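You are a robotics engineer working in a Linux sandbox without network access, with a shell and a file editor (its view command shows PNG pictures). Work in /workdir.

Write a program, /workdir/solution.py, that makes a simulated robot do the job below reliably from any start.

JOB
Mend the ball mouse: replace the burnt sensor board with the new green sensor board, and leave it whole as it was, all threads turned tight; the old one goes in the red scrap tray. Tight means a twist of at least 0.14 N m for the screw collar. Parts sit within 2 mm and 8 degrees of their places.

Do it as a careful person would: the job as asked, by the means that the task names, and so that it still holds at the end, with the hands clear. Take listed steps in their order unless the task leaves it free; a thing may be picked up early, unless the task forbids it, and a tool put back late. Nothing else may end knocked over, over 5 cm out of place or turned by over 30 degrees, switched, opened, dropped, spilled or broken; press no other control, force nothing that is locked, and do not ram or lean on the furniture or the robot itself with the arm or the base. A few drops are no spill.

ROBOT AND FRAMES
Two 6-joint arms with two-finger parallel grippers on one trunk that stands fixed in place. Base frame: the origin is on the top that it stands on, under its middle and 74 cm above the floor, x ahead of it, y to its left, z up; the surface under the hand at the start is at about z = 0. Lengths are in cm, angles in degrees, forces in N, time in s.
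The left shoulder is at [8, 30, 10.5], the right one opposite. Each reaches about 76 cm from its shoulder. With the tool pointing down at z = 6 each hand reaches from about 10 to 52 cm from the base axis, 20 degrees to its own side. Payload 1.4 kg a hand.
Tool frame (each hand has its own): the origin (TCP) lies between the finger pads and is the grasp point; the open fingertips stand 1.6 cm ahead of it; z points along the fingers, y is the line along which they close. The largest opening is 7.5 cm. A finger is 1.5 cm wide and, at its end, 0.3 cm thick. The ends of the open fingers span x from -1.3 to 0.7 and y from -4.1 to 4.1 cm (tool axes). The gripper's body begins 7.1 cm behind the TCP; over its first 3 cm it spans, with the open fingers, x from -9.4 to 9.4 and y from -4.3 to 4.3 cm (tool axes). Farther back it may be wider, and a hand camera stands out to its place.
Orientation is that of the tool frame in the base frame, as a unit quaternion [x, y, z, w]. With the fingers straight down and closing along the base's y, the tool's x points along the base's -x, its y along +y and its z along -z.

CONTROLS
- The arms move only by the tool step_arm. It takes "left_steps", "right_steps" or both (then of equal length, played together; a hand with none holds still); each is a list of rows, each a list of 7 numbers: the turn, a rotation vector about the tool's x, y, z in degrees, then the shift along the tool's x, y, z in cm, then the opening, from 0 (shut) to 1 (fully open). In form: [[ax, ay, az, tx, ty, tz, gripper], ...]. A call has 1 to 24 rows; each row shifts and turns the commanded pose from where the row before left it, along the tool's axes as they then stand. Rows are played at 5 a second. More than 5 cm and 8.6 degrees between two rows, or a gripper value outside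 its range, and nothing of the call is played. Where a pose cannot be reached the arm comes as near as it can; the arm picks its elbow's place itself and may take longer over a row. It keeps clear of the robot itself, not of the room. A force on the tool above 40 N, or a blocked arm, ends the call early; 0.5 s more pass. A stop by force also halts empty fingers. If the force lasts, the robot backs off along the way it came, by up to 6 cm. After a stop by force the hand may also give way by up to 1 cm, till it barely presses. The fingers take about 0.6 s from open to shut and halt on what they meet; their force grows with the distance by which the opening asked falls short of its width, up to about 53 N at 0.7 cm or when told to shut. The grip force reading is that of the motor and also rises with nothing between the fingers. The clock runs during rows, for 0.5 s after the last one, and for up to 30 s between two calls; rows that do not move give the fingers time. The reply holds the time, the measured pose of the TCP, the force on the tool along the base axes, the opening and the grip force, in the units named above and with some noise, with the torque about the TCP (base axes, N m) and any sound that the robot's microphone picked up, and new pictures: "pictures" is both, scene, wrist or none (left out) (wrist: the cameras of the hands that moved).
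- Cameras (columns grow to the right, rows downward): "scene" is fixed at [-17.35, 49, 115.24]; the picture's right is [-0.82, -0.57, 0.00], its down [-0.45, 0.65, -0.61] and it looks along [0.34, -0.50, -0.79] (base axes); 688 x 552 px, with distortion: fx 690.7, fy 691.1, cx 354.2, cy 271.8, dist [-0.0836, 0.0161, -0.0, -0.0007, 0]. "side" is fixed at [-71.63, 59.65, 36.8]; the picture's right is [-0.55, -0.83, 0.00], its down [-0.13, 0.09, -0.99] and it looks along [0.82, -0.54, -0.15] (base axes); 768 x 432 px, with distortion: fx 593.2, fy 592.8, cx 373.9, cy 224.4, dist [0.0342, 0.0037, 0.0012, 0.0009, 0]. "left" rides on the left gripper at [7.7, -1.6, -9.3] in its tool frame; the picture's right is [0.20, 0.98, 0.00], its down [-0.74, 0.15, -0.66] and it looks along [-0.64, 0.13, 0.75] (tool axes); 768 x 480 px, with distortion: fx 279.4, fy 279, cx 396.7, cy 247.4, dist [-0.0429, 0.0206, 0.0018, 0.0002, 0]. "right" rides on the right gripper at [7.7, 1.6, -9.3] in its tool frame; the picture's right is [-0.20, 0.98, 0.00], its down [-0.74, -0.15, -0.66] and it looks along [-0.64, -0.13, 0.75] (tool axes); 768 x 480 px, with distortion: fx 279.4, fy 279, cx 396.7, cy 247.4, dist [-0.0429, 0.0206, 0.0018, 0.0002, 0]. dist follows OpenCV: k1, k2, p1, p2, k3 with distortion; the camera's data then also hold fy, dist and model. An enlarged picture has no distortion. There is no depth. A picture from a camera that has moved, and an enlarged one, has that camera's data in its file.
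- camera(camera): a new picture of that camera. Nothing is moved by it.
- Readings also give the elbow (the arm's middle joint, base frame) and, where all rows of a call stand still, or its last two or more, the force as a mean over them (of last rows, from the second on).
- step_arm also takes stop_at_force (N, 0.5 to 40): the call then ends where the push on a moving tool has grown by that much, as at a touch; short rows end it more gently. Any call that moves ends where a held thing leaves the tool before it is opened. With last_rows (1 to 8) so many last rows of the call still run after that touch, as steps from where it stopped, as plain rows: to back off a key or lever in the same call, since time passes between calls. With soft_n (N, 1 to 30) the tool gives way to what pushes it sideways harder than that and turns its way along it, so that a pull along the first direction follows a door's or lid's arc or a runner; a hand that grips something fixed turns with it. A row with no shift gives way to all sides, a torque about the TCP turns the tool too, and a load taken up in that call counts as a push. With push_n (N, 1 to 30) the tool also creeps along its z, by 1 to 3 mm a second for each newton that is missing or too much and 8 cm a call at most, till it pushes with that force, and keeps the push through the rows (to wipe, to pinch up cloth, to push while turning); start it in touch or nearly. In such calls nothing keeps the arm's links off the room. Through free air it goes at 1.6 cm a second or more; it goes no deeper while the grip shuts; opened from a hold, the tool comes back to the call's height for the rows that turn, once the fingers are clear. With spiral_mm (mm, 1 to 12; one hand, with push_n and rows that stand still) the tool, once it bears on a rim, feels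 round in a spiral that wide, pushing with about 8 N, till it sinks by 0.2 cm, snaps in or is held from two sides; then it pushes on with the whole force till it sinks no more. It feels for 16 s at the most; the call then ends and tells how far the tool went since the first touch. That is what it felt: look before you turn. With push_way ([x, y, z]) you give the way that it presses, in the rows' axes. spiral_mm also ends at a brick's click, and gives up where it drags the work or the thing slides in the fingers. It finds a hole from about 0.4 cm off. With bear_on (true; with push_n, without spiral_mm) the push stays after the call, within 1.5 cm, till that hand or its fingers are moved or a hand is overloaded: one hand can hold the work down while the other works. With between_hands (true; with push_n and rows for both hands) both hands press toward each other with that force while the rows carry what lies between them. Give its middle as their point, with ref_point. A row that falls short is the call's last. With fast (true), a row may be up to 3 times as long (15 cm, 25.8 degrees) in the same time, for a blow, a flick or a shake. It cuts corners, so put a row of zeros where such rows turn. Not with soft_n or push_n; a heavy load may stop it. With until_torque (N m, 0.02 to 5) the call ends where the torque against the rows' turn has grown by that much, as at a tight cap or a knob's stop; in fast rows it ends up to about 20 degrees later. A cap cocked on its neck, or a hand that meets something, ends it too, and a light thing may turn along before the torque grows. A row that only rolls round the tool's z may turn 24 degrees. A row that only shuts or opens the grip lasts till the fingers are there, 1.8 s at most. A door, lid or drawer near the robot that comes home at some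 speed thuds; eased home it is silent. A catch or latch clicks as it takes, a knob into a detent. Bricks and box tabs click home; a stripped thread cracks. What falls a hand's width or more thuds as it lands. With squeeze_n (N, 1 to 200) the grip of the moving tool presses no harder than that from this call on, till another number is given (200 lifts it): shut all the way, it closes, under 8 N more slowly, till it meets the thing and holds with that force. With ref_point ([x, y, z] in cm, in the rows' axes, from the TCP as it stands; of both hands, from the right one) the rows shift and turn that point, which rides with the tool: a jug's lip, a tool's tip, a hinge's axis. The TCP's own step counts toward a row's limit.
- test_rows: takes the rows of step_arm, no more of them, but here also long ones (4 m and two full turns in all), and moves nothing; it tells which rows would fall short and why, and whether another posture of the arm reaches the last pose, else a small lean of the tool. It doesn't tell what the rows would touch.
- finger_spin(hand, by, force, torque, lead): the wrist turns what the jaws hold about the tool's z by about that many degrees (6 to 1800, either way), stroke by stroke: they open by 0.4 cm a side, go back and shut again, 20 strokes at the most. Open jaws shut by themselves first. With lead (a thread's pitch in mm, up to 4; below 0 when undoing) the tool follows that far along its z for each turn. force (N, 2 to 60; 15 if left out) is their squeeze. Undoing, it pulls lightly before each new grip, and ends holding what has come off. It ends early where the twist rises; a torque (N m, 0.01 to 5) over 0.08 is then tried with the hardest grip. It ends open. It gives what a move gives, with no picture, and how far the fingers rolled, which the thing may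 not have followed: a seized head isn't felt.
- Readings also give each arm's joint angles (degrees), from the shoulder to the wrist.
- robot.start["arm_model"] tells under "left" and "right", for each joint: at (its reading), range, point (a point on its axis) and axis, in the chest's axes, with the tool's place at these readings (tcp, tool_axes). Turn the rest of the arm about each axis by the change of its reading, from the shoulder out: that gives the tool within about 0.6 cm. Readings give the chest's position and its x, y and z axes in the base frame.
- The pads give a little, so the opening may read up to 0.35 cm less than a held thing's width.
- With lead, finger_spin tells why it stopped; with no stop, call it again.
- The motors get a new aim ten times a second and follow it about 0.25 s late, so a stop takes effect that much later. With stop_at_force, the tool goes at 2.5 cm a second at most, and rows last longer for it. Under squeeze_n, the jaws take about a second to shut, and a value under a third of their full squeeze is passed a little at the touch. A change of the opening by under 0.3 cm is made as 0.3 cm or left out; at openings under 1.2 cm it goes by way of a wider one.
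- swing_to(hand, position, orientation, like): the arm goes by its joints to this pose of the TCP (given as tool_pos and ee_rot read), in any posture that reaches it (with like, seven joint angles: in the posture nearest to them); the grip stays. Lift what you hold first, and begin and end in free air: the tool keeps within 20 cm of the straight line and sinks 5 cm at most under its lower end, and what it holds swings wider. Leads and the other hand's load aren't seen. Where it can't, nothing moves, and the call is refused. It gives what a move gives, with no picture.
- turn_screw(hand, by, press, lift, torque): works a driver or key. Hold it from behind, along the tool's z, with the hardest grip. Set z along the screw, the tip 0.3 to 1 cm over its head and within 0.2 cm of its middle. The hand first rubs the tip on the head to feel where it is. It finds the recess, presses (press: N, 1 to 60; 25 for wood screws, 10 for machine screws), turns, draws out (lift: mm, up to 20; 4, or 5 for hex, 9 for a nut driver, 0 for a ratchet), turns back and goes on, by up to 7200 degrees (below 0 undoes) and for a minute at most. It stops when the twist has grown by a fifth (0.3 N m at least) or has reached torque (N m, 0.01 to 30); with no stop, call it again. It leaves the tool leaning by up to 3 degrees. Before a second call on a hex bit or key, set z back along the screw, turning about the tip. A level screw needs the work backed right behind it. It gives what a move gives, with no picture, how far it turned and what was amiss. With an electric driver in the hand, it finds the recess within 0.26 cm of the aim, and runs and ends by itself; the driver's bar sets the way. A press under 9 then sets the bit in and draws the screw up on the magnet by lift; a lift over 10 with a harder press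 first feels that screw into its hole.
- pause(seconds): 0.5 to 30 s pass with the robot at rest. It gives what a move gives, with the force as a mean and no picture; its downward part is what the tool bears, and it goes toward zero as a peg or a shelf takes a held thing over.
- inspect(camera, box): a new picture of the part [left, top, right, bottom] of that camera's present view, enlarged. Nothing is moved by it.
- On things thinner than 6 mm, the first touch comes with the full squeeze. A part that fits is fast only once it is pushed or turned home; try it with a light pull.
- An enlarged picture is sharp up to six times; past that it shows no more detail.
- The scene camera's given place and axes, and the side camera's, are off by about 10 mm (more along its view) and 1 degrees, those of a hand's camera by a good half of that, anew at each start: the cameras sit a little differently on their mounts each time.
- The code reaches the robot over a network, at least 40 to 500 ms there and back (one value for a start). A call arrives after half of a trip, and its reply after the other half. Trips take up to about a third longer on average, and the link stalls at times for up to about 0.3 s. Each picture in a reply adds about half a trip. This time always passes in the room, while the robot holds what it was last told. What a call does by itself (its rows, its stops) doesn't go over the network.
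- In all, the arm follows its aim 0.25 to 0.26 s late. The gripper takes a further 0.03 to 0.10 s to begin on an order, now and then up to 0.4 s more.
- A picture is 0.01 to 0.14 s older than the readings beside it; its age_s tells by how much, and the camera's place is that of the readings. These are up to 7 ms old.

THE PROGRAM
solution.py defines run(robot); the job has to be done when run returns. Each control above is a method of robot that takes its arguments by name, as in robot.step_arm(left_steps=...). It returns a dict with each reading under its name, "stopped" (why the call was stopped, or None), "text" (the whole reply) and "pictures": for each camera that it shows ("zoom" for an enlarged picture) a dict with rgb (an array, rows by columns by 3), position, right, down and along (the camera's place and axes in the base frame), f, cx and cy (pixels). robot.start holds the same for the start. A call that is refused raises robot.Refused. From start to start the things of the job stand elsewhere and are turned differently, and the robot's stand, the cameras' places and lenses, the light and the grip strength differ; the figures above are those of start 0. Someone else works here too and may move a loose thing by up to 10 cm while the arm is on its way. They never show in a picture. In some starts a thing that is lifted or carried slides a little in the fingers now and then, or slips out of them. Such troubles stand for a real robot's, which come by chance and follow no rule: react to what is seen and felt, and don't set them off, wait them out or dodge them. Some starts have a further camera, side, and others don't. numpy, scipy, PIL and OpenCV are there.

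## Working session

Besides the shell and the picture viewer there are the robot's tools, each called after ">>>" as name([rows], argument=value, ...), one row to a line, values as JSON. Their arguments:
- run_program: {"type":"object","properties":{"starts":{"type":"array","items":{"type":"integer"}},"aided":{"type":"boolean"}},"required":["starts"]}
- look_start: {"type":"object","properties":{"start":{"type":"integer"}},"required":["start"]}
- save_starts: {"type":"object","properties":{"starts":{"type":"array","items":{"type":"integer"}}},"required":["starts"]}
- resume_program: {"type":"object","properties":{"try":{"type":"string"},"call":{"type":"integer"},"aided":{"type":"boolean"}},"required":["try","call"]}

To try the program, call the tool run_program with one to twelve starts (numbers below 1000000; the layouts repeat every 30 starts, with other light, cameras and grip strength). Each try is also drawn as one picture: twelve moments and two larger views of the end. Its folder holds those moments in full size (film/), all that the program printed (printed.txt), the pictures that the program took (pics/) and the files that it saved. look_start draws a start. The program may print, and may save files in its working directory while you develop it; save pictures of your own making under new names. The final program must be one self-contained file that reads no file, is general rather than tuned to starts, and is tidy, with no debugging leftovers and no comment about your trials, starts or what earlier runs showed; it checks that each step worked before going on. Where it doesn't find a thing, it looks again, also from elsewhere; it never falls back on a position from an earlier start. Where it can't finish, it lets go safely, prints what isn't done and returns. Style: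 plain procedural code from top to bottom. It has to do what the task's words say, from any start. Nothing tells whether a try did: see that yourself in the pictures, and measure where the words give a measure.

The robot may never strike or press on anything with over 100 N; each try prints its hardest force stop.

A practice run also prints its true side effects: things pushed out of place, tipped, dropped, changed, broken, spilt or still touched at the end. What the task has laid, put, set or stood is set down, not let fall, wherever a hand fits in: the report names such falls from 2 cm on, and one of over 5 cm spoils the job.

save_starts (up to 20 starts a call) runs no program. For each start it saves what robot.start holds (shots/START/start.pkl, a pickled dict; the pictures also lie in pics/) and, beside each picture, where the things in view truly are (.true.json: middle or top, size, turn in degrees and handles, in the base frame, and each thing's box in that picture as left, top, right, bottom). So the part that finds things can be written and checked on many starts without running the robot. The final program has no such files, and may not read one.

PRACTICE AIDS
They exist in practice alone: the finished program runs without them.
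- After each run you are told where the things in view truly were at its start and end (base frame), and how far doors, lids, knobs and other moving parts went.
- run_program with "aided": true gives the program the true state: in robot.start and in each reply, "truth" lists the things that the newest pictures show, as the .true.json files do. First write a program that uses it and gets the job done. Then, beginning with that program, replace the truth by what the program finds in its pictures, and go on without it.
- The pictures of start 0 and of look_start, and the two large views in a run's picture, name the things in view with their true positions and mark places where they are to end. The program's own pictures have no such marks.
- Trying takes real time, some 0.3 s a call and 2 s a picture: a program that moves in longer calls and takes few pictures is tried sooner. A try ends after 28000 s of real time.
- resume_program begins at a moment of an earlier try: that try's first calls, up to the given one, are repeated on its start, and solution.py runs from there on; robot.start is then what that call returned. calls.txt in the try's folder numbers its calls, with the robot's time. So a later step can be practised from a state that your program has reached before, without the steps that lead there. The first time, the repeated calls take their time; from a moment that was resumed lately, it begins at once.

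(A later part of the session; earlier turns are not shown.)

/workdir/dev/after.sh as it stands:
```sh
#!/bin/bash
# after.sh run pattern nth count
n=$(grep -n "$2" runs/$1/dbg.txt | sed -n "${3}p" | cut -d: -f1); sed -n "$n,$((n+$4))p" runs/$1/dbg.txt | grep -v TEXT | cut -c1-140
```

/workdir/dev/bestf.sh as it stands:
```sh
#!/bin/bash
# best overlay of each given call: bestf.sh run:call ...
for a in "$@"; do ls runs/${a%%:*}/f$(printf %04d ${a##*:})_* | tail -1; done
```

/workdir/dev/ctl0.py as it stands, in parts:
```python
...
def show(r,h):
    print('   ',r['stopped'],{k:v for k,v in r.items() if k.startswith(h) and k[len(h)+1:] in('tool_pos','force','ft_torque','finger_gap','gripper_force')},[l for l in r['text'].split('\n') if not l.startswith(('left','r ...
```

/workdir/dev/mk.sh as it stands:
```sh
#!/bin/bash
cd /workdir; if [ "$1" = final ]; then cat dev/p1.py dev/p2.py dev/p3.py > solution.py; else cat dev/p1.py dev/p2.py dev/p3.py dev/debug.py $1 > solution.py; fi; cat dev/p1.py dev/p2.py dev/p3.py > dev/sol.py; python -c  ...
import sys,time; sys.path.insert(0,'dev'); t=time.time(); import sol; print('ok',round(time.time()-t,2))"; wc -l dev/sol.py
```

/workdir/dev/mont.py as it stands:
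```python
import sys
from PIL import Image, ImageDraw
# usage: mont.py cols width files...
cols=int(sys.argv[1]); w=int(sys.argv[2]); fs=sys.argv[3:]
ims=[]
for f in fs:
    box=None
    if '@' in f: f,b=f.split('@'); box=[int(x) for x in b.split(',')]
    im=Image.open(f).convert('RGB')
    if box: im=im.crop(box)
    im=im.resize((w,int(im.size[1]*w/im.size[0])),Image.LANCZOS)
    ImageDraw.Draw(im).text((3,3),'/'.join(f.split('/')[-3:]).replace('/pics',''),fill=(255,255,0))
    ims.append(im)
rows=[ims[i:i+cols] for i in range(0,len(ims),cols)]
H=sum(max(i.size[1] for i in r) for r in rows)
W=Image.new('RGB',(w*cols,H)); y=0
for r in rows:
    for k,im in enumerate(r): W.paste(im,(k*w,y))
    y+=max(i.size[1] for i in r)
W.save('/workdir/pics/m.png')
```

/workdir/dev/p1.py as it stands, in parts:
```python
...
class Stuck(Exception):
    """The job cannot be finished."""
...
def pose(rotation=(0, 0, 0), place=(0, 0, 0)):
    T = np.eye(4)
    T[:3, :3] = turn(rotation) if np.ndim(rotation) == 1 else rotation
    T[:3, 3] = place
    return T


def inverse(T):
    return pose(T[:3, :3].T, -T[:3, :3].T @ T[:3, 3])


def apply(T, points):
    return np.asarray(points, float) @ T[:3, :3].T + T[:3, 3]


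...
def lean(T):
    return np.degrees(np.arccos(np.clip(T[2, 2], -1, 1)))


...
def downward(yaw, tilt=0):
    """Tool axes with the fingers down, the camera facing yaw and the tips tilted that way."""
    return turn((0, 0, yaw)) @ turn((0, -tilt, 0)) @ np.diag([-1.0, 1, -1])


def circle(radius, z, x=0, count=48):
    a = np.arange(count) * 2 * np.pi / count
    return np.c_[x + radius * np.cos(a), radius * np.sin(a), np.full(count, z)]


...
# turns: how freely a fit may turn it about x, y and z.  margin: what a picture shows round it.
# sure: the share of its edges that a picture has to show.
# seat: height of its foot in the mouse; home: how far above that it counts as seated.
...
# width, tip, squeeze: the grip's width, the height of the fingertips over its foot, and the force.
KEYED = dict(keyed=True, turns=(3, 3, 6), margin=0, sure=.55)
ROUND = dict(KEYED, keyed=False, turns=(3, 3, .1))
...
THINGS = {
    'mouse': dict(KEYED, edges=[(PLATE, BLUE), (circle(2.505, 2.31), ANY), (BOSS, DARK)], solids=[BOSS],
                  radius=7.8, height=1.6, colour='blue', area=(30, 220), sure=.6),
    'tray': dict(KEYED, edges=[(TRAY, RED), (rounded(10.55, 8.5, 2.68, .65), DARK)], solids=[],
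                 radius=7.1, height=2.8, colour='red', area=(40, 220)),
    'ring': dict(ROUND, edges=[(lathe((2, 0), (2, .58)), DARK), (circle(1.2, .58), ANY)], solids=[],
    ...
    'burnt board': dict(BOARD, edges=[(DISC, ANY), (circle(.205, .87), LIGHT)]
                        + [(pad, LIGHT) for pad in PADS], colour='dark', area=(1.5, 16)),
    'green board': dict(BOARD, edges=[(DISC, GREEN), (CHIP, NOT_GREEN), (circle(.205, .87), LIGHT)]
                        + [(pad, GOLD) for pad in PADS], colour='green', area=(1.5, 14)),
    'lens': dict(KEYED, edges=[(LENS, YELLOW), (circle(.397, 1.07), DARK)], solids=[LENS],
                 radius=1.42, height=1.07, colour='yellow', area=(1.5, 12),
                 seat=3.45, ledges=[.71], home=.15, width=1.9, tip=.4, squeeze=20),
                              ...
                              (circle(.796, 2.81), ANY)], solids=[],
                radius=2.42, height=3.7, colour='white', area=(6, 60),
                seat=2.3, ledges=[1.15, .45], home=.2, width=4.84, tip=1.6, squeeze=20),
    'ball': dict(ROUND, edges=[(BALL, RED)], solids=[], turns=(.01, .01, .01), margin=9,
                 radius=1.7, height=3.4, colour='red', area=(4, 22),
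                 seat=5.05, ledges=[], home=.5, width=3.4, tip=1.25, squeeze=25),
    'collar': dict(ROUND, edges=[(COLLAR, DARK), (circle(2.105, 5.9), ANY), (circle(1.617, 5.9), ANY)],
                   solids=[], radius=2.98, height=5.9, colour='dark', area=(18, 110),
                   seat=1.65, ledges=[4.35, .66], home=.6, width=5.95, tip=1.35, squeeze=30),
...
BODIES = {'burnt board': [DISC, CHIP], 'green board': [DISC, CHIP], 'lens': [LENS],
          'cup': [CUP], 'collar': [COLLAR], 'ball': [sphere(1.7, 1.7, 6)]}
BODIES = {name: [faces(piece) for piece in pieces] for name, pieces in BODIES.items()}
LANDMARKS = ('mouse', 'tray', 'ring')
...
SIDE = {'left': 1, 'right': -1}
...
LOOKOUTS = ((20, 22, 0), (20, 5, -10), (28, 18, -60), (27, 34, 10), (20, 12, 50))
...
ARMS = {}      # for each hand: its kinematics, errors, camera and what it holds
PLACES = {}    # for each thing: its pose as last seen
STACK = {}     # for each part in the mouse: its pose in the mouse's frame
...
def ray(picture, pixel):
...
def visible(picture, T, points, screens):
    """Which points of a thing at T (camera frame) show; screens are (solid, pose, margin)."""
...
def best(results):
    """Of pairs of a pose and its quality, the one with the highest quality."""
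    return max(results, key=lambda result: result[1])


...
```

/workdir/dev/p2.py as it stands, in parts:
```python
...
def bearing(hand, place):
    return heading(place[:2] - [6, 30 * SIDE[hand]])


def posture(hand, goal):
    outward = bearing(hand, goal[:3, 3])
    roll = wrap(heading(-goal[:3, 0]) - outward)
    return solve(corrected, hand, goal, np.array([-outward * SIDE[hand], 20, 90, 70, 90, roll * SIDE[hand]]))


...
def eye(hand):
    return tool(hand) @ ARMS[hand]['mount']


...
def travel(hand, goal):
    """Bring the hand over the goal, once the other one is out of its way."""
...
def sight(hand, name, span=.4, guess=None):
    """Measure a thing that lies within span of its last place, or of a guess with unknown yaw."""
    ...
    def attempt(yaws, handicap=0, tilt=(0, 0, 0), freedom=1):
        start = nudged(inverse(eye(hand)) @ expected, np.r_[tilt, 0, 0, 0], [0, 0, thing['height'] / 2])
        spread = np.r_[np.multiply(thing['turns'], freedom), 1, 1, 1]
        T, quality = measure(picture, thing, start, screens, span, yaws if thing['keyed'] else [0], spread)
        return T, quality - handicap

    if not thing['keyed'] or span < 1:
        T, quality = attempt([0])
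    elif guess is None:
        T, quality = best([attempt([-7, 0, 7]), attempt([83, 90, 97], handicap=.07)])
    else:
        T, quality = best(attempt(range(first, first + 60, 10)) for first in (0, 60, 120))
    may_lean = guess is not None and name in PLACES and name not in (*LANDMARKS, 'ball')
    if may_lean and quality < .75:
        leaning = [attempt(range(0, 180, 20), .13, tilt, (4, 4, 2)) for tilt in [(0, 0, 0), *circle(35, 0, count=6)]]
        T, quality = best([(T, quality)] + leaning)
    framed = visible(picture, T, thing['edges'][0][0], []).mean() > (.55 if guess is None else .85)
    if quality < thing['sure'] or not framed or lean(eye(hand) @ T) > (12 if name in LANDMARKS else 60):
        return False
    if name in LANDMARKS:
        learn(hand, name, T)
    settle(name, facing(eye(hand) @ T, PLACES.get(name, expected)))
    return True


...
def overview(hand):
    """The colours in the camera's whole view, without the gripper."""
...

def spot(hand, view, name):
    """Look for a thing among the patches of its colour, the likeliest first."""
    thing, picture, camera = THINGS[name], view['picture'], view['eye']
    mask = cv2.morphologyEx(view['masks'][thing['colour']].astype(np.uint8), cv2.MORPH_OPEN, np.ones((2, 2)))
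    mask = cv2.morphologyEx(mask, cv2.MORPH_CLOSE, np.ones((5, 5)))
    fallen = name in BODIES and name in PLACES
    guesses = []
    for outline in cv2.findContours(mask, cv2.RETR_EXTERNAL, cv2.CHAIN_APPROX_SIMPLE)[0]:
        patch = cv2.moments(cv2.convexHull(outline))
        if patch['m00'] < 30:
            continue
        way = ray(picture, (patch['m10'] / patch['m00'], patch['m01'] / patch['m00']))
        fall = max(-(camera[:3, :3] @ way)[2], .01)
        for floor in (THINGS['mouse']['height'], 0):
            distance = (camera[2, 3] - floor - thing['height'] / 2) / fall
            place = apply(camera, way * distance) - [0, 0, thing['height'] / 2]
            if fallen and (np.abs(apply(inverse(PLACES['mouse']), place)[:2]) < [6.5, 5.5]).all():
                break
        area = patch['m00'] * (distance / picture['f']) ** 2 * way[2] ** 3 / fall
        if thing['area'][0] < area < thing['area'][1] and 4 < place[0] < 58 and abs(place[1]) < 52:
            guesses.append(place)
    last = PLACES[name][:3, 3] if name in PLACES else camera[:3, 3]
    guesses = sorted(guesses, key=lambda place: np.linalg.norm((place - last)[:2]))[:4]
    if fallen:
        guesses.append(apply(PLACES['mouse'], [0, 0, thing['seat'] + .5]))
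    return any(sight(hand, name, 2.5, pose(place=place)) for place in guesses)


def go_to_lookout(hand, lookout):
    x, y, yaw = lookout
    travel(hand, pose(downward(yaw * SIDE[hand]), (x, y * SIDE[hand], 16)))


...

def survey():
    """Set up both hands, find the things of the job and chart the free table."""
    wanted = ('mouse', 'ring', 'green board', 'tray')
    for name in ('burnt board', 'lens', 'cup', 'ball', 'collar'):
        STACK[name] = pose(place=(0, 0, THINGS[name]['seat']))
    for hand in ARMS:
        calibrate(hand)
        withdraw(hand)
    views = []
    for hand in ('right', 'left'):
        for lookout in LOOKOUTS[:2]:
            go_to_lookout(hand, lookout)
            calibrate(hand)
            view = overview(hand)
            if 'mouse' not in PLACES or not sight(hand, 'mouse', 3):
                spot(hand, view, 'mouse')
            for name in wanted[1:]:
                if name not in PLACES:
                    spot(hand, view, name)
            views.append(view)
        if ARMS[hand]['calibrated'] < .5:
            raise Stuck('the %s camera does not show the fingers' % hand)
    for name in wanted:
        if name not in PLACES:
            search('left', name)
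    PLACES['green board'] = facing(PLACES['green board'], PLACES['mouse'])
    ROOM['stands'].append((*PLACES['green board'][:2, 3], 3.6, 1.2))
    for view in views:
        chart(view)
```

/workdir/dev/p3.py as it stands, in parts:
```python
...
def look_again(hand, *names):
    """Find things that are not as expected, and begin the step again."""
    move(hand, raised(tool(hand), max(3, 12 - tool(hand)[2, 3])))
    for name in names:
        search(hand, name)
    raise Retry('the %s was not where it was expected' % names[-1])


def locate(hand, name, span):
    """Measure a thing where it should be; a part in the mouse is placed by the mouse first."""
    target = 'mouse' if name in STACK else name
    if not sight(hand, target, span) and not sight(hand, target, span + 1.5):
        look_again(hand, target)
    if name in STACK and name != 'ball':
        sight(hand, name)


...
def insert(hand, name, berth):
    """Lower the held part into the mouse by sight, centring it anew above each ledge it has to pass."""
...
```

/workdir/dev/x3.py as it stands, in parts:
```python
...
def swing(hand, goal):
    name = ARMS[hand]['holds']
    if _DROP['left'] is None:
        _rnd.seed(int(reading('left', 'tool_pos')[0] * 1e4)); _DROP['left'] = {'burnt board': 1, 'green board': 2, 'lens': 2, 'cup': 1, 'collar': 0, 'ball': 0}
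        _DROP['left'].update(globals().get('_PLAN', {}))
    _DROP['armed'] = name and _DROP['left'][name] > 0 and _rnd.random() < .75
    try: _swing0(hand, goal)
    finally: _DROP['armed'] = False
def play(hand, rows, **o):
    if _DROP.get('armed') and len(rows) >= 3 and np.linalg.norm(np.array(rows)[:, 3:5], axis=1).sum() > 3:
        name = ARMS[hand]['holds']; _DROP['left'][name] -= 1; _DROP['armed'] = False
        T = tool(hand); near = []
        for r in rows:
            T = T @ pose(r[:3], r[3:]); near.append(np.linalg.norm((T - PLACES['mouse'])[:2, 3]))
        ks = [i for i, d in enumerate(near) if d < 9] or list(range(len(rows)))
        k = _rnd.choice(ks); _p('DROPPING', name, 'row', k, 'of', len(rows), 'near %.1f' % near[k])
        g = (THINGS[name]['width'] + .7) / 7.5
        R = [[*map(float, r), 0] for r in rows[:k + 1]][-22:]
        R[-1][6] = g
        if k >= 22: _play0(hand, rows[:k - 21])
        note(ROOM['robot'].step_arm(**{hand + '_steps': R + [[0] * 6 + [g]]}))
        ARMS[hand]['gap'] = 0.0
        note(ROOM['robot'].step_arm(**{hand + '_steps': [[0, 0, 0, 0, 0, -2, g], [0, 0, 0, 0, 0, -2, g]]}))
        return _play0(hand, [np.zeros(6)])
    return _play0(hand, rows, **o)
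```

```bash
cd /workdir/dev; python - <<'E'
def sub(f,a,b):
    s=open(f).read(); assert s.count(a)==1,(f,a,s.count(a)); open(f,'w').write(s.replace(a,b))
sub('p1.py',"# sure: the share of its edges that a picture has to show.","# sure: the share of its edges that a picture has to show when it is sought.")
sub('p1.py',"KEYED = dict(keyed=True, turns=(3, 3, 6), margin=0, sure=.55)","KEYED = dict(keyed=True, turns=(3, 3, 6), margin=0)")
sub('p1.py',"colour='red', area=(40, 220)),","colour='red', area=(40, 220), sure=.55),")
sub('p1.py',"colour='dark', area=(1.5, 16)),","colour='dark', area=(1.5, 16), sure=.84),")
sub('p1.py',"colour='green', area=(1.5, 14)),","colour='green', area=(1.5, 14), sure=.65),")
sub('p1.py',"colour='yellow', area=(1.5, 12),","colour='yellow', area=(1.5, 12), sure=.8,")
sub('p1.py',"colour='white', area=(6, 60),","colour='white', area=(6, 60), sure=.8,")
sub('p1.py',"colour='red', area=(4, 22),","colour='red', area=(4, 22), sure=.7,")
sub('p1.py',"colour='dark', area=(18, 110),","colour='dark', area=(18, 110), sure=.72,")
sub('p2.py','''    if may_lean and quality < .75:
        leaning = [attempt(range(0, 180, 20), .13, tilt, (4, 4, 2)) for tilt in [(0, 0, 0), *circle(35, 0, count=6)]]
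        T, quality = best([(T, quality)] + leaning)
    framed = visible(picture, T, thing['edges'][0][0], []).mean() > (.55 if guess is None else .85)
    if quality < thing['sure'] or not framed or lean(eye(hand) @ T) > (12 if name in LANDMARKS else 60):
        return False
''','''    if may_lean and quality < thing['sure']:
        tilts = [(0, 0, 0), *circle(35, 0, count=6)]
        T, quality = best(attempt(range(0, 180, 20), .03, tilt, (4, 4, 2)) for tilt in tilts)
    framed = visible(picture, T, thing['edges'][0][0], []).mean()
    convincing = min(quality, framed) > .55 if guess is None else quality > thing['sure'] and framed > .85
    if not convincing or lean(eye(hand) @ T) > (12 if name in LANDMARKS else 60):
        return False
''')
s=open('p2.py').read()
a=s.index('def spot(hand'); b=s.index('def survey')
s=s[:a]+'''def patches(view, name):
    """Where a thing may lie, going by the patches of its colour and size; the likeliest place first."""
    thing, picture, camera = THINGS[name], view['picture'], view['eye']
    mask = cv2.morphologyEx(view['masks'][thing['colour']].astype(np.uint8), cv2.MORPH_OPEN, np.ones((2, 2)))
    mask = cv2.morphologyEx(mask, cv2.MORPH_CLOSE, np.ones((5, 5)))
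    fallen = name in BODIES and name in PLACES
    alike = [apply(T, [0, 0, THINGS[other]['height'] / 2]) - camera[:3, 3] for other, T in PLACES.items()
             if other not in (name, 'tray') and thing['colour'] in ('dark', 'white')]
    places = []
    for outline in cv2.findContours(mask, cv2.RETR_EXTERNAL, cv2.CHAIN_APPROX_SIMPLE)[0]:
        patch = cv2.moments(cv2.convexHull(outline))
        if patch['m00'] < 30:
            continue
        in_camera = ray(picture, (patch['m10'] / patch['m00'], patch['m01'] / patch['m00']))
        way = camera[:3, :3] @ in_camera
        fall = max(-way[2], .01)
        for floor in (THINGS['mouse']['height'], 0):
            distance = (camera[2, 3] - floor - thing['height'] / 2) / fall
            place = camera[:3, 3] + way * distance - [0, 0, thing['height'] / 2]
            if fallen and (np.abs(apply(inverse(PLACES['mouse']), place)[:2]) < [6.5, 5.5]).all():
                break
        area = patch['m00'] * (distance / picture['f']) ** 2 * in_camera[2] ** 3 / fall
        known = any(np.linalg.norm(np.cross(way, other)) < 1.7 for other in alike)
        if thing['area'][0] < area < thing['area'][1] and 4 < place[0] < 58 and abs(place[1]) < 52 and not known:
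            places.append(place)
    last = PLACES[name][:3, 3] if name in PLACES else camera[:3, 3]
    places = sorted(places, key=lambda place: np.linalg.norm((place - last)[:2]))[:4]
    return places + ([apply(PLACES['mouse'], [0, 0, thing['seat'] + .5])] if fallen else [])


def spot(hand, name, places):
    return any(sight(hand, name, 2.5, pose(place=place)) for place in places)


def lookouts(hand):
    return [pose(downward(yaw * SIDE[hand]), (x, y * SIDE[hand], 16)) for x, y, yaw in LOOKOUTS]


def search(hand, name):
    """Find a thing that is not where it was: from here, from over each likely place, from the lookouts."""
    STACK.pop(name, None)
    lookers = [hand] + [other for other in ARMS if other != hand and not ARMS[hand]['holds']]
    stations = [(looker, lookout) for looker in lookers for lookout in lookouts(looker)]
    visited = []
    places = patches(overview(hand), name)
    while not spot(hand, name, places):
        for place in reversed(places):
            above = pose(downward(bearing(hand, place)), (*place[:2], 13))
            if posture(hand, above)[1] > 2 and all(np.linalg.norm(place - other) > 3 for other in visited):
                visited.append(place)
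                stations.insert(0, (hand, above))
        if not stations:
            raise Stuck('the %s is not to be found' % name)
        hand, station = stations.pop(0)
        travel(hand, station)
        places = patches(overview(hand), name)
    if name in BODIES:
        seat = inverse(PLACES['mouse']) @ PLACES[name]
        if np.hypot(*seat[:2, 3]) < 2 and seat[2, 3] > THINGS[name]['seat'] - .6:
            STACK[name] = seat


'''+s[b:]
open('p2.py','w').write(s)
sub('p2.py','''        for lookout in LOOKOUTS[:2]:
            go_to_lookout(hand, lookout)
''','''        for lookout in lookouts(hand)[:2]:
            travel(hand, lookout)
''')
sub('p2.py',"spot(hand, view, 'mouse')","spot(hand, 'mouse', patches(view, 'mouse'))")
sub('p2.py',"spot(hand, view, name)","spot(hand, name, patches(view, name))")
sub('p3.py','''    if name in STACK and name != 'ball':
        sight(hand, name)
''','''    if name in STACK and name != 'ball' and not sight(hand, name) and span > .5 and not sight(hand, name, 1.5):
        look_again(hand, name)
''')
# the practice drops: anywhere along the way
sub('x3.py',"ks = [i for i, d in enumerate(near) if d < 9] or list(range(len(rows)))","ks = list(range(len(rows)))")
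sub('x3.py',"{'burnt board': 1, 'green board': 2, 'lens': 2, 'cup': 1, 'collar': 0, 'ball': 0}","{'burnt board': 1, 'green board': 1, 'lens': 1, 'cup': 1, 'collar': 1, 'ball': 1}")
sub('x3.py',"_rnd.random() < .75","_rnd.random() < .5")
E
./mk.sh dev/x3.py
```

```text
ok 0.49
1362 dev/sol.py
```

>>> run_program(starts=[69,70,72,73,74,75,77,78])

```text
start 69: the program ran to its end; ended at 512 s after 368 calls; force stops 0; side effects: none; picture: runs/025_start69/film.png
truly, at the start (base frame, cm): green sensor board middle [37.9, 19.2, 1.6], turned -103.0 degrees; red ball middle [30.8, -4.0, 6.7], turned -90.0 degrees; screw collar middle [30.8, -4.0, 4.6], turned -90.0 degrees; sensor rest middle [37.9, 19.2, 0.6], turned -103.0 degrees; scrap tray middle [26.7, -24.6, 1.4], turned -51.0 degrees; ball ring middle [28.8, 15.0, 0.3], turned -90.0 degrees; volume knob middle [33.8, 49.5, 0.8], turned -90.0 degrees; thumb nut middle [40.8, 53.5, 0.6], turned -90.0 degrees; mouse base middle [30.8, -4.0, 1.9], turned -90.0 degrees; leaflet middle [58.5, -3.2, 13.3], turned -85.0 degrees
truly, at the end (base frame, cm): green sensor board middle [37.9, 19.2, 1.6], turned -103.0 degrees; yellow lens middle [31.0, -20.6, 0.5], turned -69.0 degrees; bearing cup middle [15.8, 2.3, 1.9], turned -120.0 degrees; red ball middle [28.8, 15.0, 1.8], turned -20.0 degrees; screw collar middle [15.8, -11.6, 3.0], turned 157.0 degrees; burnt sensor board middle [31.0, -4.1, 3.7], turned -88.0 degrees; red scrap tray top [26.7, -24.6, 0.4], turned -51.0 degrees; scrap tray middle [26.7, -24.6, 1.4], turned -51.0 degrees; volume knob middle [33.8, 49.5, 0.8], turned -90.0 degrees; ball ring middle [28.8, 15.0, 0.3], turned -90.0 degrees; sensor rest middle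 [37.9, 19.2, 0.6], turned -103.0 degrees; thumb nut middle [40.8, 53.5, 0.6], turned -90.0 degrees; mouse base middle [31.0, -4.1, 1.9], turned -88.0 degrees; black ball seat middle [26.3, -74.0, 1.1], turned -94.0 degrees; screw vial middle [16.8, -74.0, 2.0], turned -84.0 degrees
once more: the ball slipped out
once more: the cup slipped out
once more: the lens slipped out
stopped: the lens is not to be found; not done: take the lens off, put the burnt board in the tray, fit the green board, fit the lens, fit the cup, put the ball back, screw the collar tight
real time 631 cpu 80

start 70: the program ran to its end; ended at 392 s after 356 calls; force stops 0; side effects: none; picture: runs/025_start70/film.png
truly, at the start (base frame, cm): green sensor board middle [32.0, 28.2, 1.6], turned -94.0 degrees; red ball middle [25.8, 6.0, 6.7], turned -90.0 degrees; screw collar middle [25.8, 6.0, 4.6], turned -90.0 degrees; red scrap tray top [23.7, -11.0, 0.4], turned -78.0 degrees; sensor rest middle [32.0, 28.2, 0.6], turned -94.0 degrees; ball ring middle [23.8, 25.0, 0.3], turned -90.0 degrees; leaflet middle [52.3, 12.5, 13.3], turned -94.0 degrees; scrap tray middle [23.7, -11.0, 1.4], turned -78.0 degrees; mouse base middle [25.8, 6.0, 1.9], turned -90.0 degrees
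truly, at the end (base frame, cm): green sensor board middle [32.0, 28.2, 1.6], turned -94.0 degrees; yellow lens middle [29.0, -24.6, 0.5], turned 121.0 degrees; bearing cup middle [37.7, -18.0, 1.9], turned -121.0 degrees; red ball middle [23.8, 25.0, 1.8], turned -61.0 degrees; screw collar middle [23.1, 38.6, 3.0], turned -169.0 degrees; burnt sensor board middle [25.8, 6.0, 3.7], turned -91.0 degrees; red scrap tray top [23.7, -11.0, 0.4], turned -78.0 degrees; ball ring middle [23.8, 25.0, 0.3], turned -90.0 degrees; sensor rest middle [32.0, 28.2, 0.6], turned -94.0 degrees; scrap tray middle [23.7, -11.0, 1.4], turned -78.0 degrees; mouse base middle [25.8, 6.0, 1.9], turned -90.0 degrees; leaflet middle [52.3, 12.5, 13.3], turned -94.0 degrees; black ball seat middle [21.3, -64.0, 1.1], turned -94.0 degrees
once more: the collar slipped out
once more: the lens slipped out
stopped: the lens is not to be found; not done: take the lens off, put the burnt board in the tray, fit the green board, fit the lens, fit the cup, put the ball back, screw the collar tight
real time 535 cpu 75

start 72: the program ran to its end; ended at 338 s after 261 calls; force stops 0; side effects: none; picture: runs/025_start72/film.png
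truly, at the start (base frame, cm): green sensor board middle [37.9, 19.8, 1.6], turned -68.0 degrees; red ball middle [30.8, 1.0, 6.7], turned -90.0 degrees; screw collar middle [30.8, 1.0, 4.6], turned -90.0 degrees; red scrap tray top [30.1, -17.0, 0.4], turned -124.0 degrees; sensor rest middle [37.9, 19.8, 0.6], turned -68.0 degrees; ball ring middle [28.8, 20.0, 0.3], turned -90.0 degrees; scrap tray middle [30.1, -17.0, 1.4], turned -124.0 degrees; leaflet middle [55.5, 7.6, 13.3], turned -89.0 degrees; volume knob middle [33.8, 54.5, 0.8], turned -90.0 degrees; thumb nut middle [40.8, 58.5, 0.6], turned -90.0 degrees; mouse base middle [30.8, 1.0, 1.9], turned -90.0 degrees
truly, at the end (base frame, cm): green sensor board middle [37.9, 19.8, 1.6], turned -68.0 degrees; yellow lens middle [30.8, 1.0, 4.0], turned -90.0 degrees; bearing cup middle [15.6, -3.6, 1.9], turned -38.0 degrees; red ball middle [28.8, 20.0, 1.8], turned 106.0 degrees; screw collar middle [15.7, 8.4, 3.0], turned -140.0 degrees; burnt sensor board middle [30.8, 1.0, 3.7], turned -90.0 degrees; red scrap tray top [30.1, -17.0, 0.4], turned -124.0 degrees; ball ring middle [28.8, 20.0, 0.3], turned -90.0 degrees; sensor rest middle [37.9, 19.8, 0.6], turned -68.0 degrees; volume knob middle [33.8, 54.5, 0.8], turned -90.0 degrees; screw vial middle [16.8, -69.0, 2.0], turned -84.0 degrees; thumb nut middle [40.8, 58.5, 0.6], turned -90.0 degrees; black ball seat middle [26.3, -69.0, 1.1], turned -94.0 degrees; scrap tray middle [30.1, -17.0, 1.4], turned -124.0 degrees; mouse base middle [30.8, 1.0, 1.9], turned -90.0 degrees; leaflet middle [55.5, 7.6, 13.3], turned -89.0 degrees
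once more: the ball slipped out
once more: the cup slipped out
^^^^^^^^^^^^^^
  File "solution.py", line 374, in measure
    matches = sorted(hunt(picture, thing, T, screens, span, yaws), key=lambda match: -match[1])
                     ~~~~^^^^^^^^^^^^^^^^^^^^^^^^^^^^^^^^^^^^^^^^
  File "solution.py", line 349, in hunt
    slopes = [np.pad(g / (small + 25), ((n + 2, n + 2), (n + 2, n + 2), (0, 0)))
              ~~~~~~^^^^^^^^^^^^^^^^^^^^^^^^^^^^^^^^^^^^^^^^^^^^^^^^^^^^^^^^^^^^
    pad_width = _as_pairs(pad_width, array.ndim, as_index=True)
    raise ValueError("index can't contain negative values")
ValueError: index can't contain negative values

real time 428 cpu 44

start 73: the program ran to its end; ended at 813 s after 708 calls; force stops 0; side effects: none; picture: runs/025_start73/film.png
truly, at the start (base frame, cm): green sensor board middle [38.2, 16.6, 1.6], turned -99.0 degrees; red ball middle [25.8, 6.0, 6.7], turned -90.0 degrees; screw collar middle [25.8, 6.0, 4.6], turned -90.0 degrees; red scrap tray top [21.0, -13.5, 0.4], turned -118.0 degrees; sensor rest middle [38.2, 16.6, 0.6], turned -99.0 degrees; ball ring middle [23.8, 25.0, 0.3], turned -90.0 degrees; scrap tray middle [21.0, -13.5, 1.4], turned -118.0 degrees; mouse base middle [25.8, 6.0, 1.9], turned -90.0 degrees; leaflet middle [55.7, 3.7, 13.3], turned -93.0 degrees; volume knob middle [28.8, 59.5, 0.8], turned -90.0 degrees; thumb nut middle [35.8, 63.5, 0.6], turned -90.0 degrees
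truly, at the end (base frame, cm): green sensor board middle [25.7, 6.0, 3.7], turned -90.0 degrees; yellow lens middle [25.7, 6.0, 4.0], turned -90.0 degrees; bearing cup middle [25.8, 6.1, 4.2], turned -120.0 degrees; red ball middle [25.8, 6.1, 6.7], turned 175.0 degrees; screw collar middle [25.7, 6.0, 4.6], turned 164.0 degrees; burnt sensor board middle [21.0, -13.6, 0.8], turned -178.0 degrees; red scrap tray top [21.0, -13.5, 0.4], turned -118.0 degrees; ball ring middle [23.9, 25.0, 0.3], turned -90.0 degrees; scrap tray middle [21.0, -13.5, 1.4], turned -118.0 degrees; sensor rest middle [38.2, 16.6, 0.6], turned -99.0 degrees; volume knob middle [28.8, 59.5, 0.8], turned -90.0 degrees; mouse base middle [25.7, 6.0, 1.9], turned -90.0 degrees; black ball seat middle [21.3, -64.0, 1.1], turned -94.0 degrees; thumb nut middle [35.8, 63.5, 0.6], turned -90.0 degrees; leaflet middle [55.7, 3.7, 13.3], turned -93.0 degrees
once more: the collar slipped out
once more: the ball slipped out
once more: the burnt board slipped out
real time 985 cpu 65

start 74: the program ran to its end; ended at 505 s after 471 calls; force stops 0; side effects: none; picture: runs/025_start74/film.png
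truly, at the start (base frame, cm): green sensor board middle [39.6, 18.6, 1.6], turned -64.0 degrees; red ball middle [30.8, 1.0, 6.7], turned -90.0 degrees; screw collar middle [30.8, 1.0, 4.6], turned -90.0 degrees; red scrap tray top [27.5, -24.2, 0.4], turned -109.0 degrees; sensor rest middle [39.6, 18.6, 0.6], turned -64.0 degrees; scrap tray middle [27.5, -24.2, 1.4], turned -109.0 degrees; ball ring middle [28.8, 20.0, 0.3], turned -90.0 degrees; volume knob middle [33.8, 54.5, 0.8], turned -90.0 degrees; thumb nut middle [40.8, 58.5, 0.6], turned -90.0 degrees; mouse base middle [30.8, 1.0, 1.9], turned -90.0 degrees; leaflet middle [58.0, 2.2, 13.3], turned -85.0 degrees
truly, at the end (base frame, cm): green sensor board middle [30.8, 1.0, 3.7], turned -89.0 degrees; yellow lens middle [30.7, 0.9, 4.0], turned -87.0 degrees; bearing cup middle [19.1, -2.6, 1.9], turned 79.0 degrees; red ball middle [28.8, 20.0, 1.8], turned 57.0 degrees; screw collar middle [17.6, 11.5, 3.0], turned -145.0 degrees; burnt sensor board middle [27.4, -24.4, 0.8], turned -109.0 degrees; red scrap tray top [27.5, -24.2, 0.4], turned -109.0 degrees; ball ring middle [28.8, 20.0, 0.3], turned -90.0 degrees; sensor rest middle [39.6, 18.6, 0.6], turned -64.0 degrees; volume knob middle [33.8, 54.5, 0.8], turned -90.0 degrees; screw vial middle [16.8, -69.0, 2.0], turned -84.0 degrees; scrap tray middle [27.5, -24.2, 1.4], turned -109.0 degrees; black ball seat middle [26.3, -69.0, 1.1], turned -94.0 degrees; thumb nut middle [40.8, 58.5, 0.6], turned -90.0 degrees; mouse base middle [30.8, 1.0, 1.9], turned -90.0 degrees; leaflet middle [58.0, 2.2, 13.3], turned -85.0 degrees
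once more: the burnt board slipped out
once more: the cup slipped out
^^^^^^^^^^^^^^
  File "solution.py", line 374, in measure
    matches = sorted(hunt(picture, thing, T, screens, span, yaws), key=lambda match: -match[1])
                     ~~~~^^^^^^^^^^^^^^^^^^^^^^^^^^^^^^^^^^^^^^^^
  File "solution.py", line 349, in hunt
    slopes = [np.pad(g / (small + 25), ((n + 2, n + 2), (n + 2, n + 2), (0, 0)))
              ~~~~~~^^^^^^^^^^^^^^^^^^^^^^^^^^^^^^^^^^^^^^^^^^^^^^^^^^^^^^^^^^^^
    pad_width = _as_pairs(pad_width, array.ndim, as_index=True)
    raise ValueError("index can't contain negative values")
ValueError: index can't contain negative values

real time 682 cpu 89

start 75: the program ran to its end; ended at 561 s after 474 calls; force stops 0; side effects: none; picture: runs/025_start75/film.png
truly, at the start (base frame, cm): green sensor board middle [35.5, 19.3, 1.6], turned -91.0 degrees; red ball middle [30.8, 6.0, 6.7], turned -90.0 degrees; screw collar middle [30.8, 6.0, 4.6], turned -90.0 degrees; red scrap tray top [26.5, -15.9, 0.4], turned -79.0 degrees; sensor rest middle [35.5, 19.3, 0.6], turned -91.0 degrees; ball ring middle [28.8, 25.0, 0.3], turned -90.0 degrees; scrap tray middle [26.5, -15.9, 1.4], turned -79.0 degrees; mouse base middle [30.8, 6.0, 1.9], turned -90.0 degrees; leaflet middle [57.1, 7.5, 13.3], turned -97.0 degrees; volume knob middle [33.8, 59.5, 0.8], turned -90.0 degrees; thumb nut middle [40.8, 63.5, 0.6], turned -90.0 degrees; black ball seat middle [26.3, -64.0, 1.1], turned -94.0 degrees; screw vial middle [16.8, -64.0, 2.0], turned -84.0 degrees
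truly, at the end (base frame, cm): green sensor board middle [35.6, 19.3, 1.6], turned -90.0 degrees; yellow lens middle [30.7, 5.9, 4.0], turned -89.0 degrees; bearing cup middle [30.7, 5.8, 4.2], turned -88.0 degrees; red ball middle [11.6, 22.0, 1.7], turned -7.0 degrees; screw collar middle [18.2, 11.5, 3.0], turned -169.0 degrees; red scrap tray top [26.5, -15.9, 0.4], turned -79.0 degrees; ball ring middle [28.8, 25.0, 0.3], turned -90.0 degrees; sensor rest middle [35.5, 19.3, 0.6], turned -91.0 degrees; scrap tray middle [26.5, -15.9, 1.4], turned -79.0 degrees; mouse base middle [30.7, 5.9, 1.9], turned -89.0 degrees; volume knob middle [33.8, 59.5, 0.8], turned -90.0 degrees; black ball seat middle [26.3, -64.0, 1.1], turned -94.0 degrees; screw vial middle [16.8, -64.0, 2.0], turned -84.0 degrees; leaflet middle [57.1, 7.5, 13.3], turned -97.0 degrees
once more: the collar slipped out
once more: the ball slipped out
once more: the ball was not where it was expected
once more: the ball was not where it was expected
once more: the ball was not where it was expected
once more: the ball was not where it was expected
once more: the ball was not where it was expected
once more: the ball was not where it was expected
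once more: the ball was not where it was expected
stopped: a step failed again and again; not done: put the ball on its ring, take the cup off, take the lens off, put the burnt board in the tray, fit the green board, fit the lens, fit the cup, put the ball back, screw the collar tight
real time 585 cpu 33

start 77: the program ran to its end; ended at 695 s after 573 calls; force stops 0; side effects: none; picture: runs/025_start77/film.png
truly, at the start (base frame, cm): green sensor board middle [38.3, 23.0, 1.6], turned -100.0 degrees; red ball middle [30.8, 1.0, 6.7], turned -90.0 degrees; screw collar middle [30.8, 1.0, 4.6], turned -90.0 degrees; red scrap tray top [28.3, -23.1, 0.4], turned -72.0 degrees; sensor rest middle [38.3, 23.0, 0.6], turned -100.0 degrees; scrap tray middle [28.3, -23.1, 1.4], turned -72.0 degrees; ball ring middle [28.8, 20.0, 0.3], turned -90.0 degrees; volume knob middle [33.8, 54.5, 0.8], turned -90.0 degrees; leaflet middle [57.6, -4.8, 13.3], turned -98.0 degrees; thumb nut middle [40.8, 58.5, 0.6], turned -90.0 degrees; mouse base middle [30.8, 1.0, 1.9], turned -90.0 degrees
truly, at the end (base frame, cm): green sensor board middle [30.8, 1.0, 3.7], turned -90.0 degrees; yellow lens middle [30.9, 1.0, 4.0], turned -90.0 degrees; bearing cup middle [19.4, -1.2, 1.9], turned 40.0 degrees; red ball middle [28.8, 20.0, 1.8], turned -6.0 degrees; screw collar middle [19.6, 13.7, 3.0], turned -44.0 degrees; burnt sensor board middle [28.1, -23.1, 0.8], turned -72.0 degrees; red scrap tray top [28.3, -23.1, 0.4], turned -72.0 degrees; scrap tray middle [28.3, -23.1, 1.4], turned -72.0 degrees; ball ring middle [28.8, 20.0, 0.3], turned -90.0 degrees; sensor rest middle [38.3, 23.0, 0.6], turned -100.0 degrees; volume knob middle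 [33.8, 54.5, 0.8], turned -90.0 degrees; thumb nut middle [40.8, 58.5, 0.6], turned -90.0 degrees; mouse base middle [30.8, 1.0, 1.9], turned -90.0 degrees; black ball seat middle [26.3, -69.0, 1.1], turned -94.0 degrees; screw vial middle [16.8, -69.0, 2.0], turned -84.0 degrees; leaflet middle [57.6, -4.8, 13.3], turned -98.0 degrees
once more: the burnt board slipped out
once more: the burnt board was not where it was expected
once more: the cup slipped out
stopped: the cup is not to be found; not done: fit the cup, put the ball back, screw the collar tight
real time 918 cpu 155

start 78: the program ran to its end; ended at 666 s after 541 calls; force stops 0; side effects: none; picture: runs/025_start78/film.png
truly, at the start (base frame, cm): green sensor board middle [38.4, 4.9, 1.6], turned -61.0 degrees; red ball middle [30.8, -9.0, 6.7], turned -90.0 degrees; screw collar middle [30.8, -9.0, 4.6], turned -90.0 degrees; red scrap tray top [35.1, -37.4, 0.4], turned -64.0 degrees; scrap tray middle [35.1, -37.4, 1.4], turned -64.0 degrees; volume knob middle [33.8, 44.5, 0.8], turned -90.0 degrees; thumb nut middle [40.8, 48.5, 0.6], turned -90.0 degrees; leaflet middle [58.5, -13.6, 13.3], turned -101.0 degrees; ball ring middle [28.8, 10.0, 0.3], turned -90.0 degrees; mouse base middle [30.8, -9.0, 1.9], turned -90.0 degrees; sensor rest middle [38.4, 4.9, 0.6], turned -61.0 degrees; switch plate middle [40.3, 68.5, 1.4], turned -90.0 degrees; plate rest middle [40.3, 68.5, 0.6], turned -90.0 degrees
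truly, at the end (base frame, cm): green sensor board middle [30.8, -9.0, 3.7], turned -90.0 degrees; yellow lens middle [24.0, -7.3, 0.5], turned -104.0 degrees; bearing cup middle [20.7, -10.1, 2.4], turned -116.0 degrees; red ball middle [28.8, 9.9, 1.8], turned -57.0 degrees; screw collar middle [25.0, -23.9, 3.0], turned 123.0 degrees; burnt sensor board middle [33.4, -22.3, 0.4], turned -20.0 degrees; red scrap tray top [35.1, -37.5, 0.4], turned -64.0 degrees; volume knob middle [33.8, 44.5, 0.8], turned -90.0 degrees; scrap tray middle [35.1, -37.5, 1.4], turned -64.0 degrees; thumb nut middle [40.8, 48.5, 0.6], turned -90.0 degrees; switch plate middle [40.3, 68.5, 1.4], turned -90.0 degrees; plate rest middle [40.3, 68.5, 0.6], turned -90.0 degrees; mouse base middle [30.8, -9.0, 1.9], turned -90.0 degrees; macro pad base middle [29.8, 81.0, 1.7], turned -90.0 degrees; leaflet middle [58.5, -13.6, 13.3], turned -101.0 degrees; ball ring middle [28.8, 9.9, 0.3], turned -90.0 degrees
once more: the collar slipped out
once more: the ball slipped out
once more: the cup slipped out
once more: the burnt board slipped out
once more: the burnt board was not where it was expected
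once more: the green board was not where it was expected
once more: the green board slipped out
once more: the lens slipped out
^^^^^^^^^^^^^^
  File "solution.py", line 374, in measure
    matches = sorted(hunt(picture, thing, T, screens, span, yaws), key=lambda match: -match[1])
                     ~~~~^^^^^^^^^^^^^^^^^^^^^^^^^^^^^^^^^^^^^^^^
  File "solution.py", line 349, in hunt
    slopes = [np.pad(g / (small + 25), ((n + 2, n + 2), (n + 2, n + 2), (0, 0)))
              ~~~~~~^^^^^^^^^^^^^^^^^^^^^^^^^^^^^^^^^^^^^^^^^^^^^^^^^^^^^^^^^^^^
    pad_width = _as_pairs(pad_width, array.ndim, as_index=True)
    raise ValueError("index can't contain negative values")
ValueError: index can't contain negative values

real time 945 cpu 231
```

```bash
cd /workdir; for r in 025_start69:lens 025_start70:lens 025_start72:cup 025_start74:cup 025_start77:cup 025_start78:lens; do d=${r%%:*}; p=${r##*:}; n=$(grep "DROPPING $p" runs/$d/dbg.txt | tail -1 | sed 's/\[\([0-9]*\).*/\1/'); grep -A3 "^\[$n .*DROPPING" runs/$d/dbg.txt | grep -E 'DROPP|let go' | tr '\n' ' ' >&2; echo >&2; ls runs/$d/f*_${p}_*.jpg | awk -F'/f|_' -v n=$n '{split($0,a,"/f"); c=substr(a[2],1,4)+0; if(c>n) print substr($0,length($0)-5,2), $0}' | sort -n | tail -1 | cut -d' ' -f2; done > /tmp/l.txt; python dev/mont.py 3 500 $(cat /tmp/l.txt); dev/after.sh 025_start75 'DROPPING ball' 1 24
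```

```text
[164 223s] DROPPING ball row 7 of 10 near 17.3
[167 229s] PRINT once more: the ball slipped out
[168 230s] let go [29.97 22.7  12.59] yaw -65.7 lean 0.8
[171 232s] sight left ball 2.5 True q 0.84 [11.1  22.09  0.15] yaw 0.0 lean 0.0
[171 232s] SEARCHED ball [11.1  22.09  0.15] yaw 0.0 lean 0.0 False
[171 232s] GRASP ball ring left tilt 20 yaw -150
[174 242s] travel left [12.7  23.23 10.43] goal [11.5  22.32  8.29]
[175 242s] sight left ball 2.5 True q 0.96 [11.17 22.06  0.47] yaw 0.0 lean 0.0
[182 249s] sight left ball 0.6 True q 0.95 [11.2  22.11  0.53] yaw -0.0 lean 0.0
[189 256s] sight left ball 0.4 True q 0.95 [11.2  22.11  0.54] yaw -0.0 lean 0.0
[196 263s] sight left ball 0.4 True q 0.96 [11.17 22.05  0.46] yaw -0.0 lean 0.0
[203 270s] sight left ball 0.4 True q 0.95 [11.21 22.12  0.55] yaw -0.0 lean 0.0
[210 277s] sight left ball 0.4 True q 0.96 [11.2  22.11  0.53] yaw -0.0 lean 0.0
[211 280s] shut 0.0 0.0 F [ 0.1 -0.3  0.2]
[215 283s] sight left ball 2.5 True q 0.97 [11.27 22.12  0.5 ] yaw -0.0 lean 0.0
[215 283s] SEARCHED ball [11.27 22.12  0.5 ] yaw -0.0 lean 0.0 False
[215 283s] PRINT once more: the ball was not where it was expected
[215 283s] GRASP ball ring left tilt 10 yaw -150
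[217 288s] travel left [12.31 22.6  11.69] goal [11.42 22.21  8.59]
[218 288s] sight left ball 2.5 True q 0.96 [11.27 22.1   0.5 ] yaw -0.0 lean 0.0
[225 294s] sight left ball 0.6 True q 0.95 [11.28 22.12  0.54] yaw -0.0 lean 0.0
[232 301s] sight left ball 0.4 True q 0.95 [11.29 22.13  0.57] yaw -0.0 lean 0.0
[239 308s] sight left ball 0.4 True q 0.95 [11.28 22.11  0.53] yaw -0.0 lean 0.0
[246 315s] sight left ball 0.4 True q 0.95 [11.29 22.12  0.55] yaw -0.0 lean 0.0[326 423s] DROPPING lens row 6 of 29 near 8.4 [330 430s] let go [ 33.56 -12.02  10.23] yaw -137.2 lean 0.4 
[313 305s] DROPPING lens row 23 of 24 near 31.0 [318 315s] let go [ 28.89 -24.1    9.78] yaw 90.1 lean 0.1 
[237 292s] DROPPING cup row 7 of 16 near 9.3 [241 302s] let go [24.62 -4.53 11.6 ] yaw 29.6 lean 0.5 
[451 468s] DROPPING cup row 12 of 13 near 0.1 [455 477s] let go [30.94  1.37 10.77] yaw 150.7 lean 0.2 
[520 607s] DROPPING cup row 6 of 7 near 0.8 [524 615s] let go [29.76  0.35 10.97] yaw -30.5 lean 0.7 
[504 594s] DROPPING lens row 4 of 7 near 4.6 [508 600s] let go [26.61 -6.68  9.86] yaw -97.6 lean 0.3 
```

View /workdir/pics/m.png

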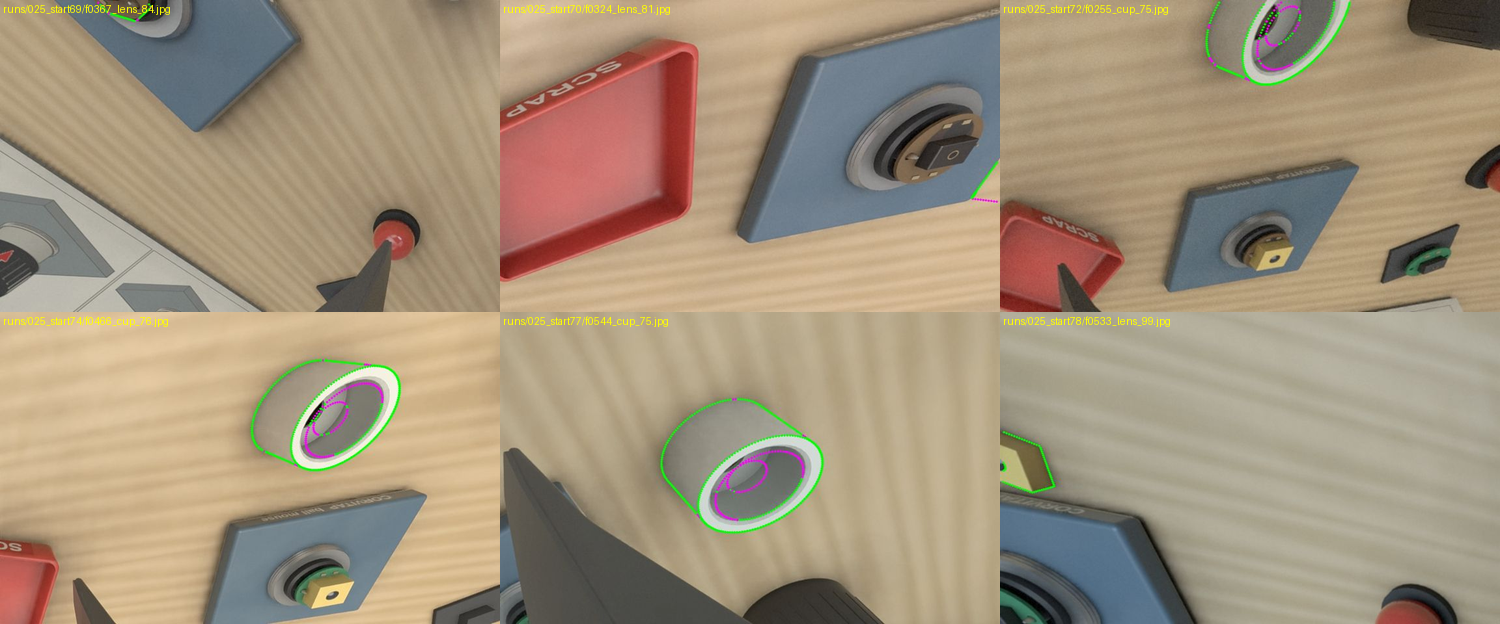

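```bash
cd /workdir; dev/after.sh 025_start70 'DROPPING lens' 1 14;  dev/after.sh 025_start69 'DROPPING lens' 1 14; dev/after.sh 025_start78 'DROPPING lens' 1 24; python dev/mont.py 3 500 $(dev/bestf.sh 025_start70:321 025_start70:325 025_start69:333 025_start69:337 025_start78:511 025_start78:515 2>/dev/null)
```

```text
[313 305s] DROPPING lens row 23 of 24 near 31.0
[317 314s] PRINT once more: the lens slipped out
[318 315s] let go [ 28.89 -24.1    9.78] yaw 90.1 lean 0.1
[321 316s] sight right lens 2.5 False q 0.00 
[322 320s] travel right [ 20.16 -21.87  16.09] goal [ 20. -22.  16.]
[324 320s] sight right lens 2.5 False q 0.82 
[325 326s] travel right [19.73 -5.17 15.87] goal [20. -5. 16.]
[327 326s] sight right lens 2.5 False q 0.42 
[328 333s] travel right [ 28.15 -17.8   16.  ] goal [ 28. -18.  16.]
[330 333s] sight right lens 2.5 False q 0.76 
[331 340s] travel right [ 27.14 -34.17  16.16] goal [ 27. -34.  16.]
[333 340s] sight right lens 2.5 False q 0.00 
[334 344s] travel right [ 19.97 -12.04  15.98] goal [ 20. -12.  16.]
[336 344s] sight right lens 2.5 False q 0.00 
[338 350s] travel left [19.99 21.84 16.05] goal [20. 22. 16.]
[326 423s] DROPPING lens row 6 of 29 near 8.4
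[329 429s] PRINT once more: the lens slipped out
[330 430s] let go [ 33.56 -12.02  10.23] yaw -137.2 lean 0.4
[333 432s] sight right lens 2.5 False q 0.37 
[334 439s] travel right [31.29 -3.76 14.36] goal [31.28 -3.81 13.  ]
[336 439s] sight right lens 2.5 False q 0.34 
[337 448s] travel right [ 20.08 -21.65  15.96] goal [ 20. -22.  16.]
[339 448s] sight right lens 2.5 False q 0.41 
[340 455s] travel right [19.99 -5.4  16.26] goal [20. -5. 16.]
[342 455s] sight right lens 2.5 False q 0.47 
[343 462s] travel right [ 27.89 -17.83  15.87] goal [ 28. -18.  16.]
[345 462s] sight right lens 2.5 False q 0.46 
[346 468s] travel right [ 27.22 -33.97  15.92] goal [ 27. -34.  16.]
[348 468s] sight right lens 2.5 False q 0.00 
[349 472s] travel right [ 20.19 -12.04  16.1 ] goal [ 20. -12.  16.]
[504 594s] DROPPING lens row 4 of 7 near 4.6
[507 599s] PRINT once more: the lens slipped out
[508 600s] let go [26.61 -6.68  9.86] yaw -97.6 lean 0.3
[511 602s] sight right lens 2.5 False q 0.33 
[512 608s] travel right [30.98 -7.97 14.24] goal [31.13 -7.93 13.  ]
[514 608s] sight right lens 2.5 False q 0.34 
[515 614s] travel right [ 20.16 -21.82  15.96] goal [ 20. -22.  16.]
[517 614s] sight right lens 2.5 False q 0.34 
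[518 620s] travel right [19.92 -5.11 15.98] goal [20. -5. 16.]
[520 620s] sight right lens 2.5 False q 0.48 
[521 625s] travel right [ 28.18 -17.84  16.04] goal [ 28. -18.  16.]
[523 625s] sight right lens 2.5 False q 0.27 
[524 630s] travel right [ 26.95 -34.14  15.96] goal [ 27. -34.  16.]
[526 630s] sight right lens 2.5 False q 0.94 
[527 635s] travel right [ 20.07 -12.04  16.17] goal [ 20. -12.  16.]
[529 635s] sight right lens 2.5 False q 0.36 
[531 644s] travel left [20.09 21.93 16.12] goal [20. 22. 16.]
[533 644s] sight left lens 2.5 False q 1.00 
[534 644s] sight left lens 2.5 False q 0.53 
[535 644s] sight left lens 2.5 False q 0.58 
[536 644s] sight left lens 2.5 False q 0.38 
[537 658s] travel left [25.67 50.24 13.12] goal [25.94 50.3  13.  ]
[539 658s] sight left lens 2.5 False q 0.46 
[540 658s] sight left lens 2.5 False q 0.77 
[541 658s] PRINT ^^^^^^^^^^^^^^
```

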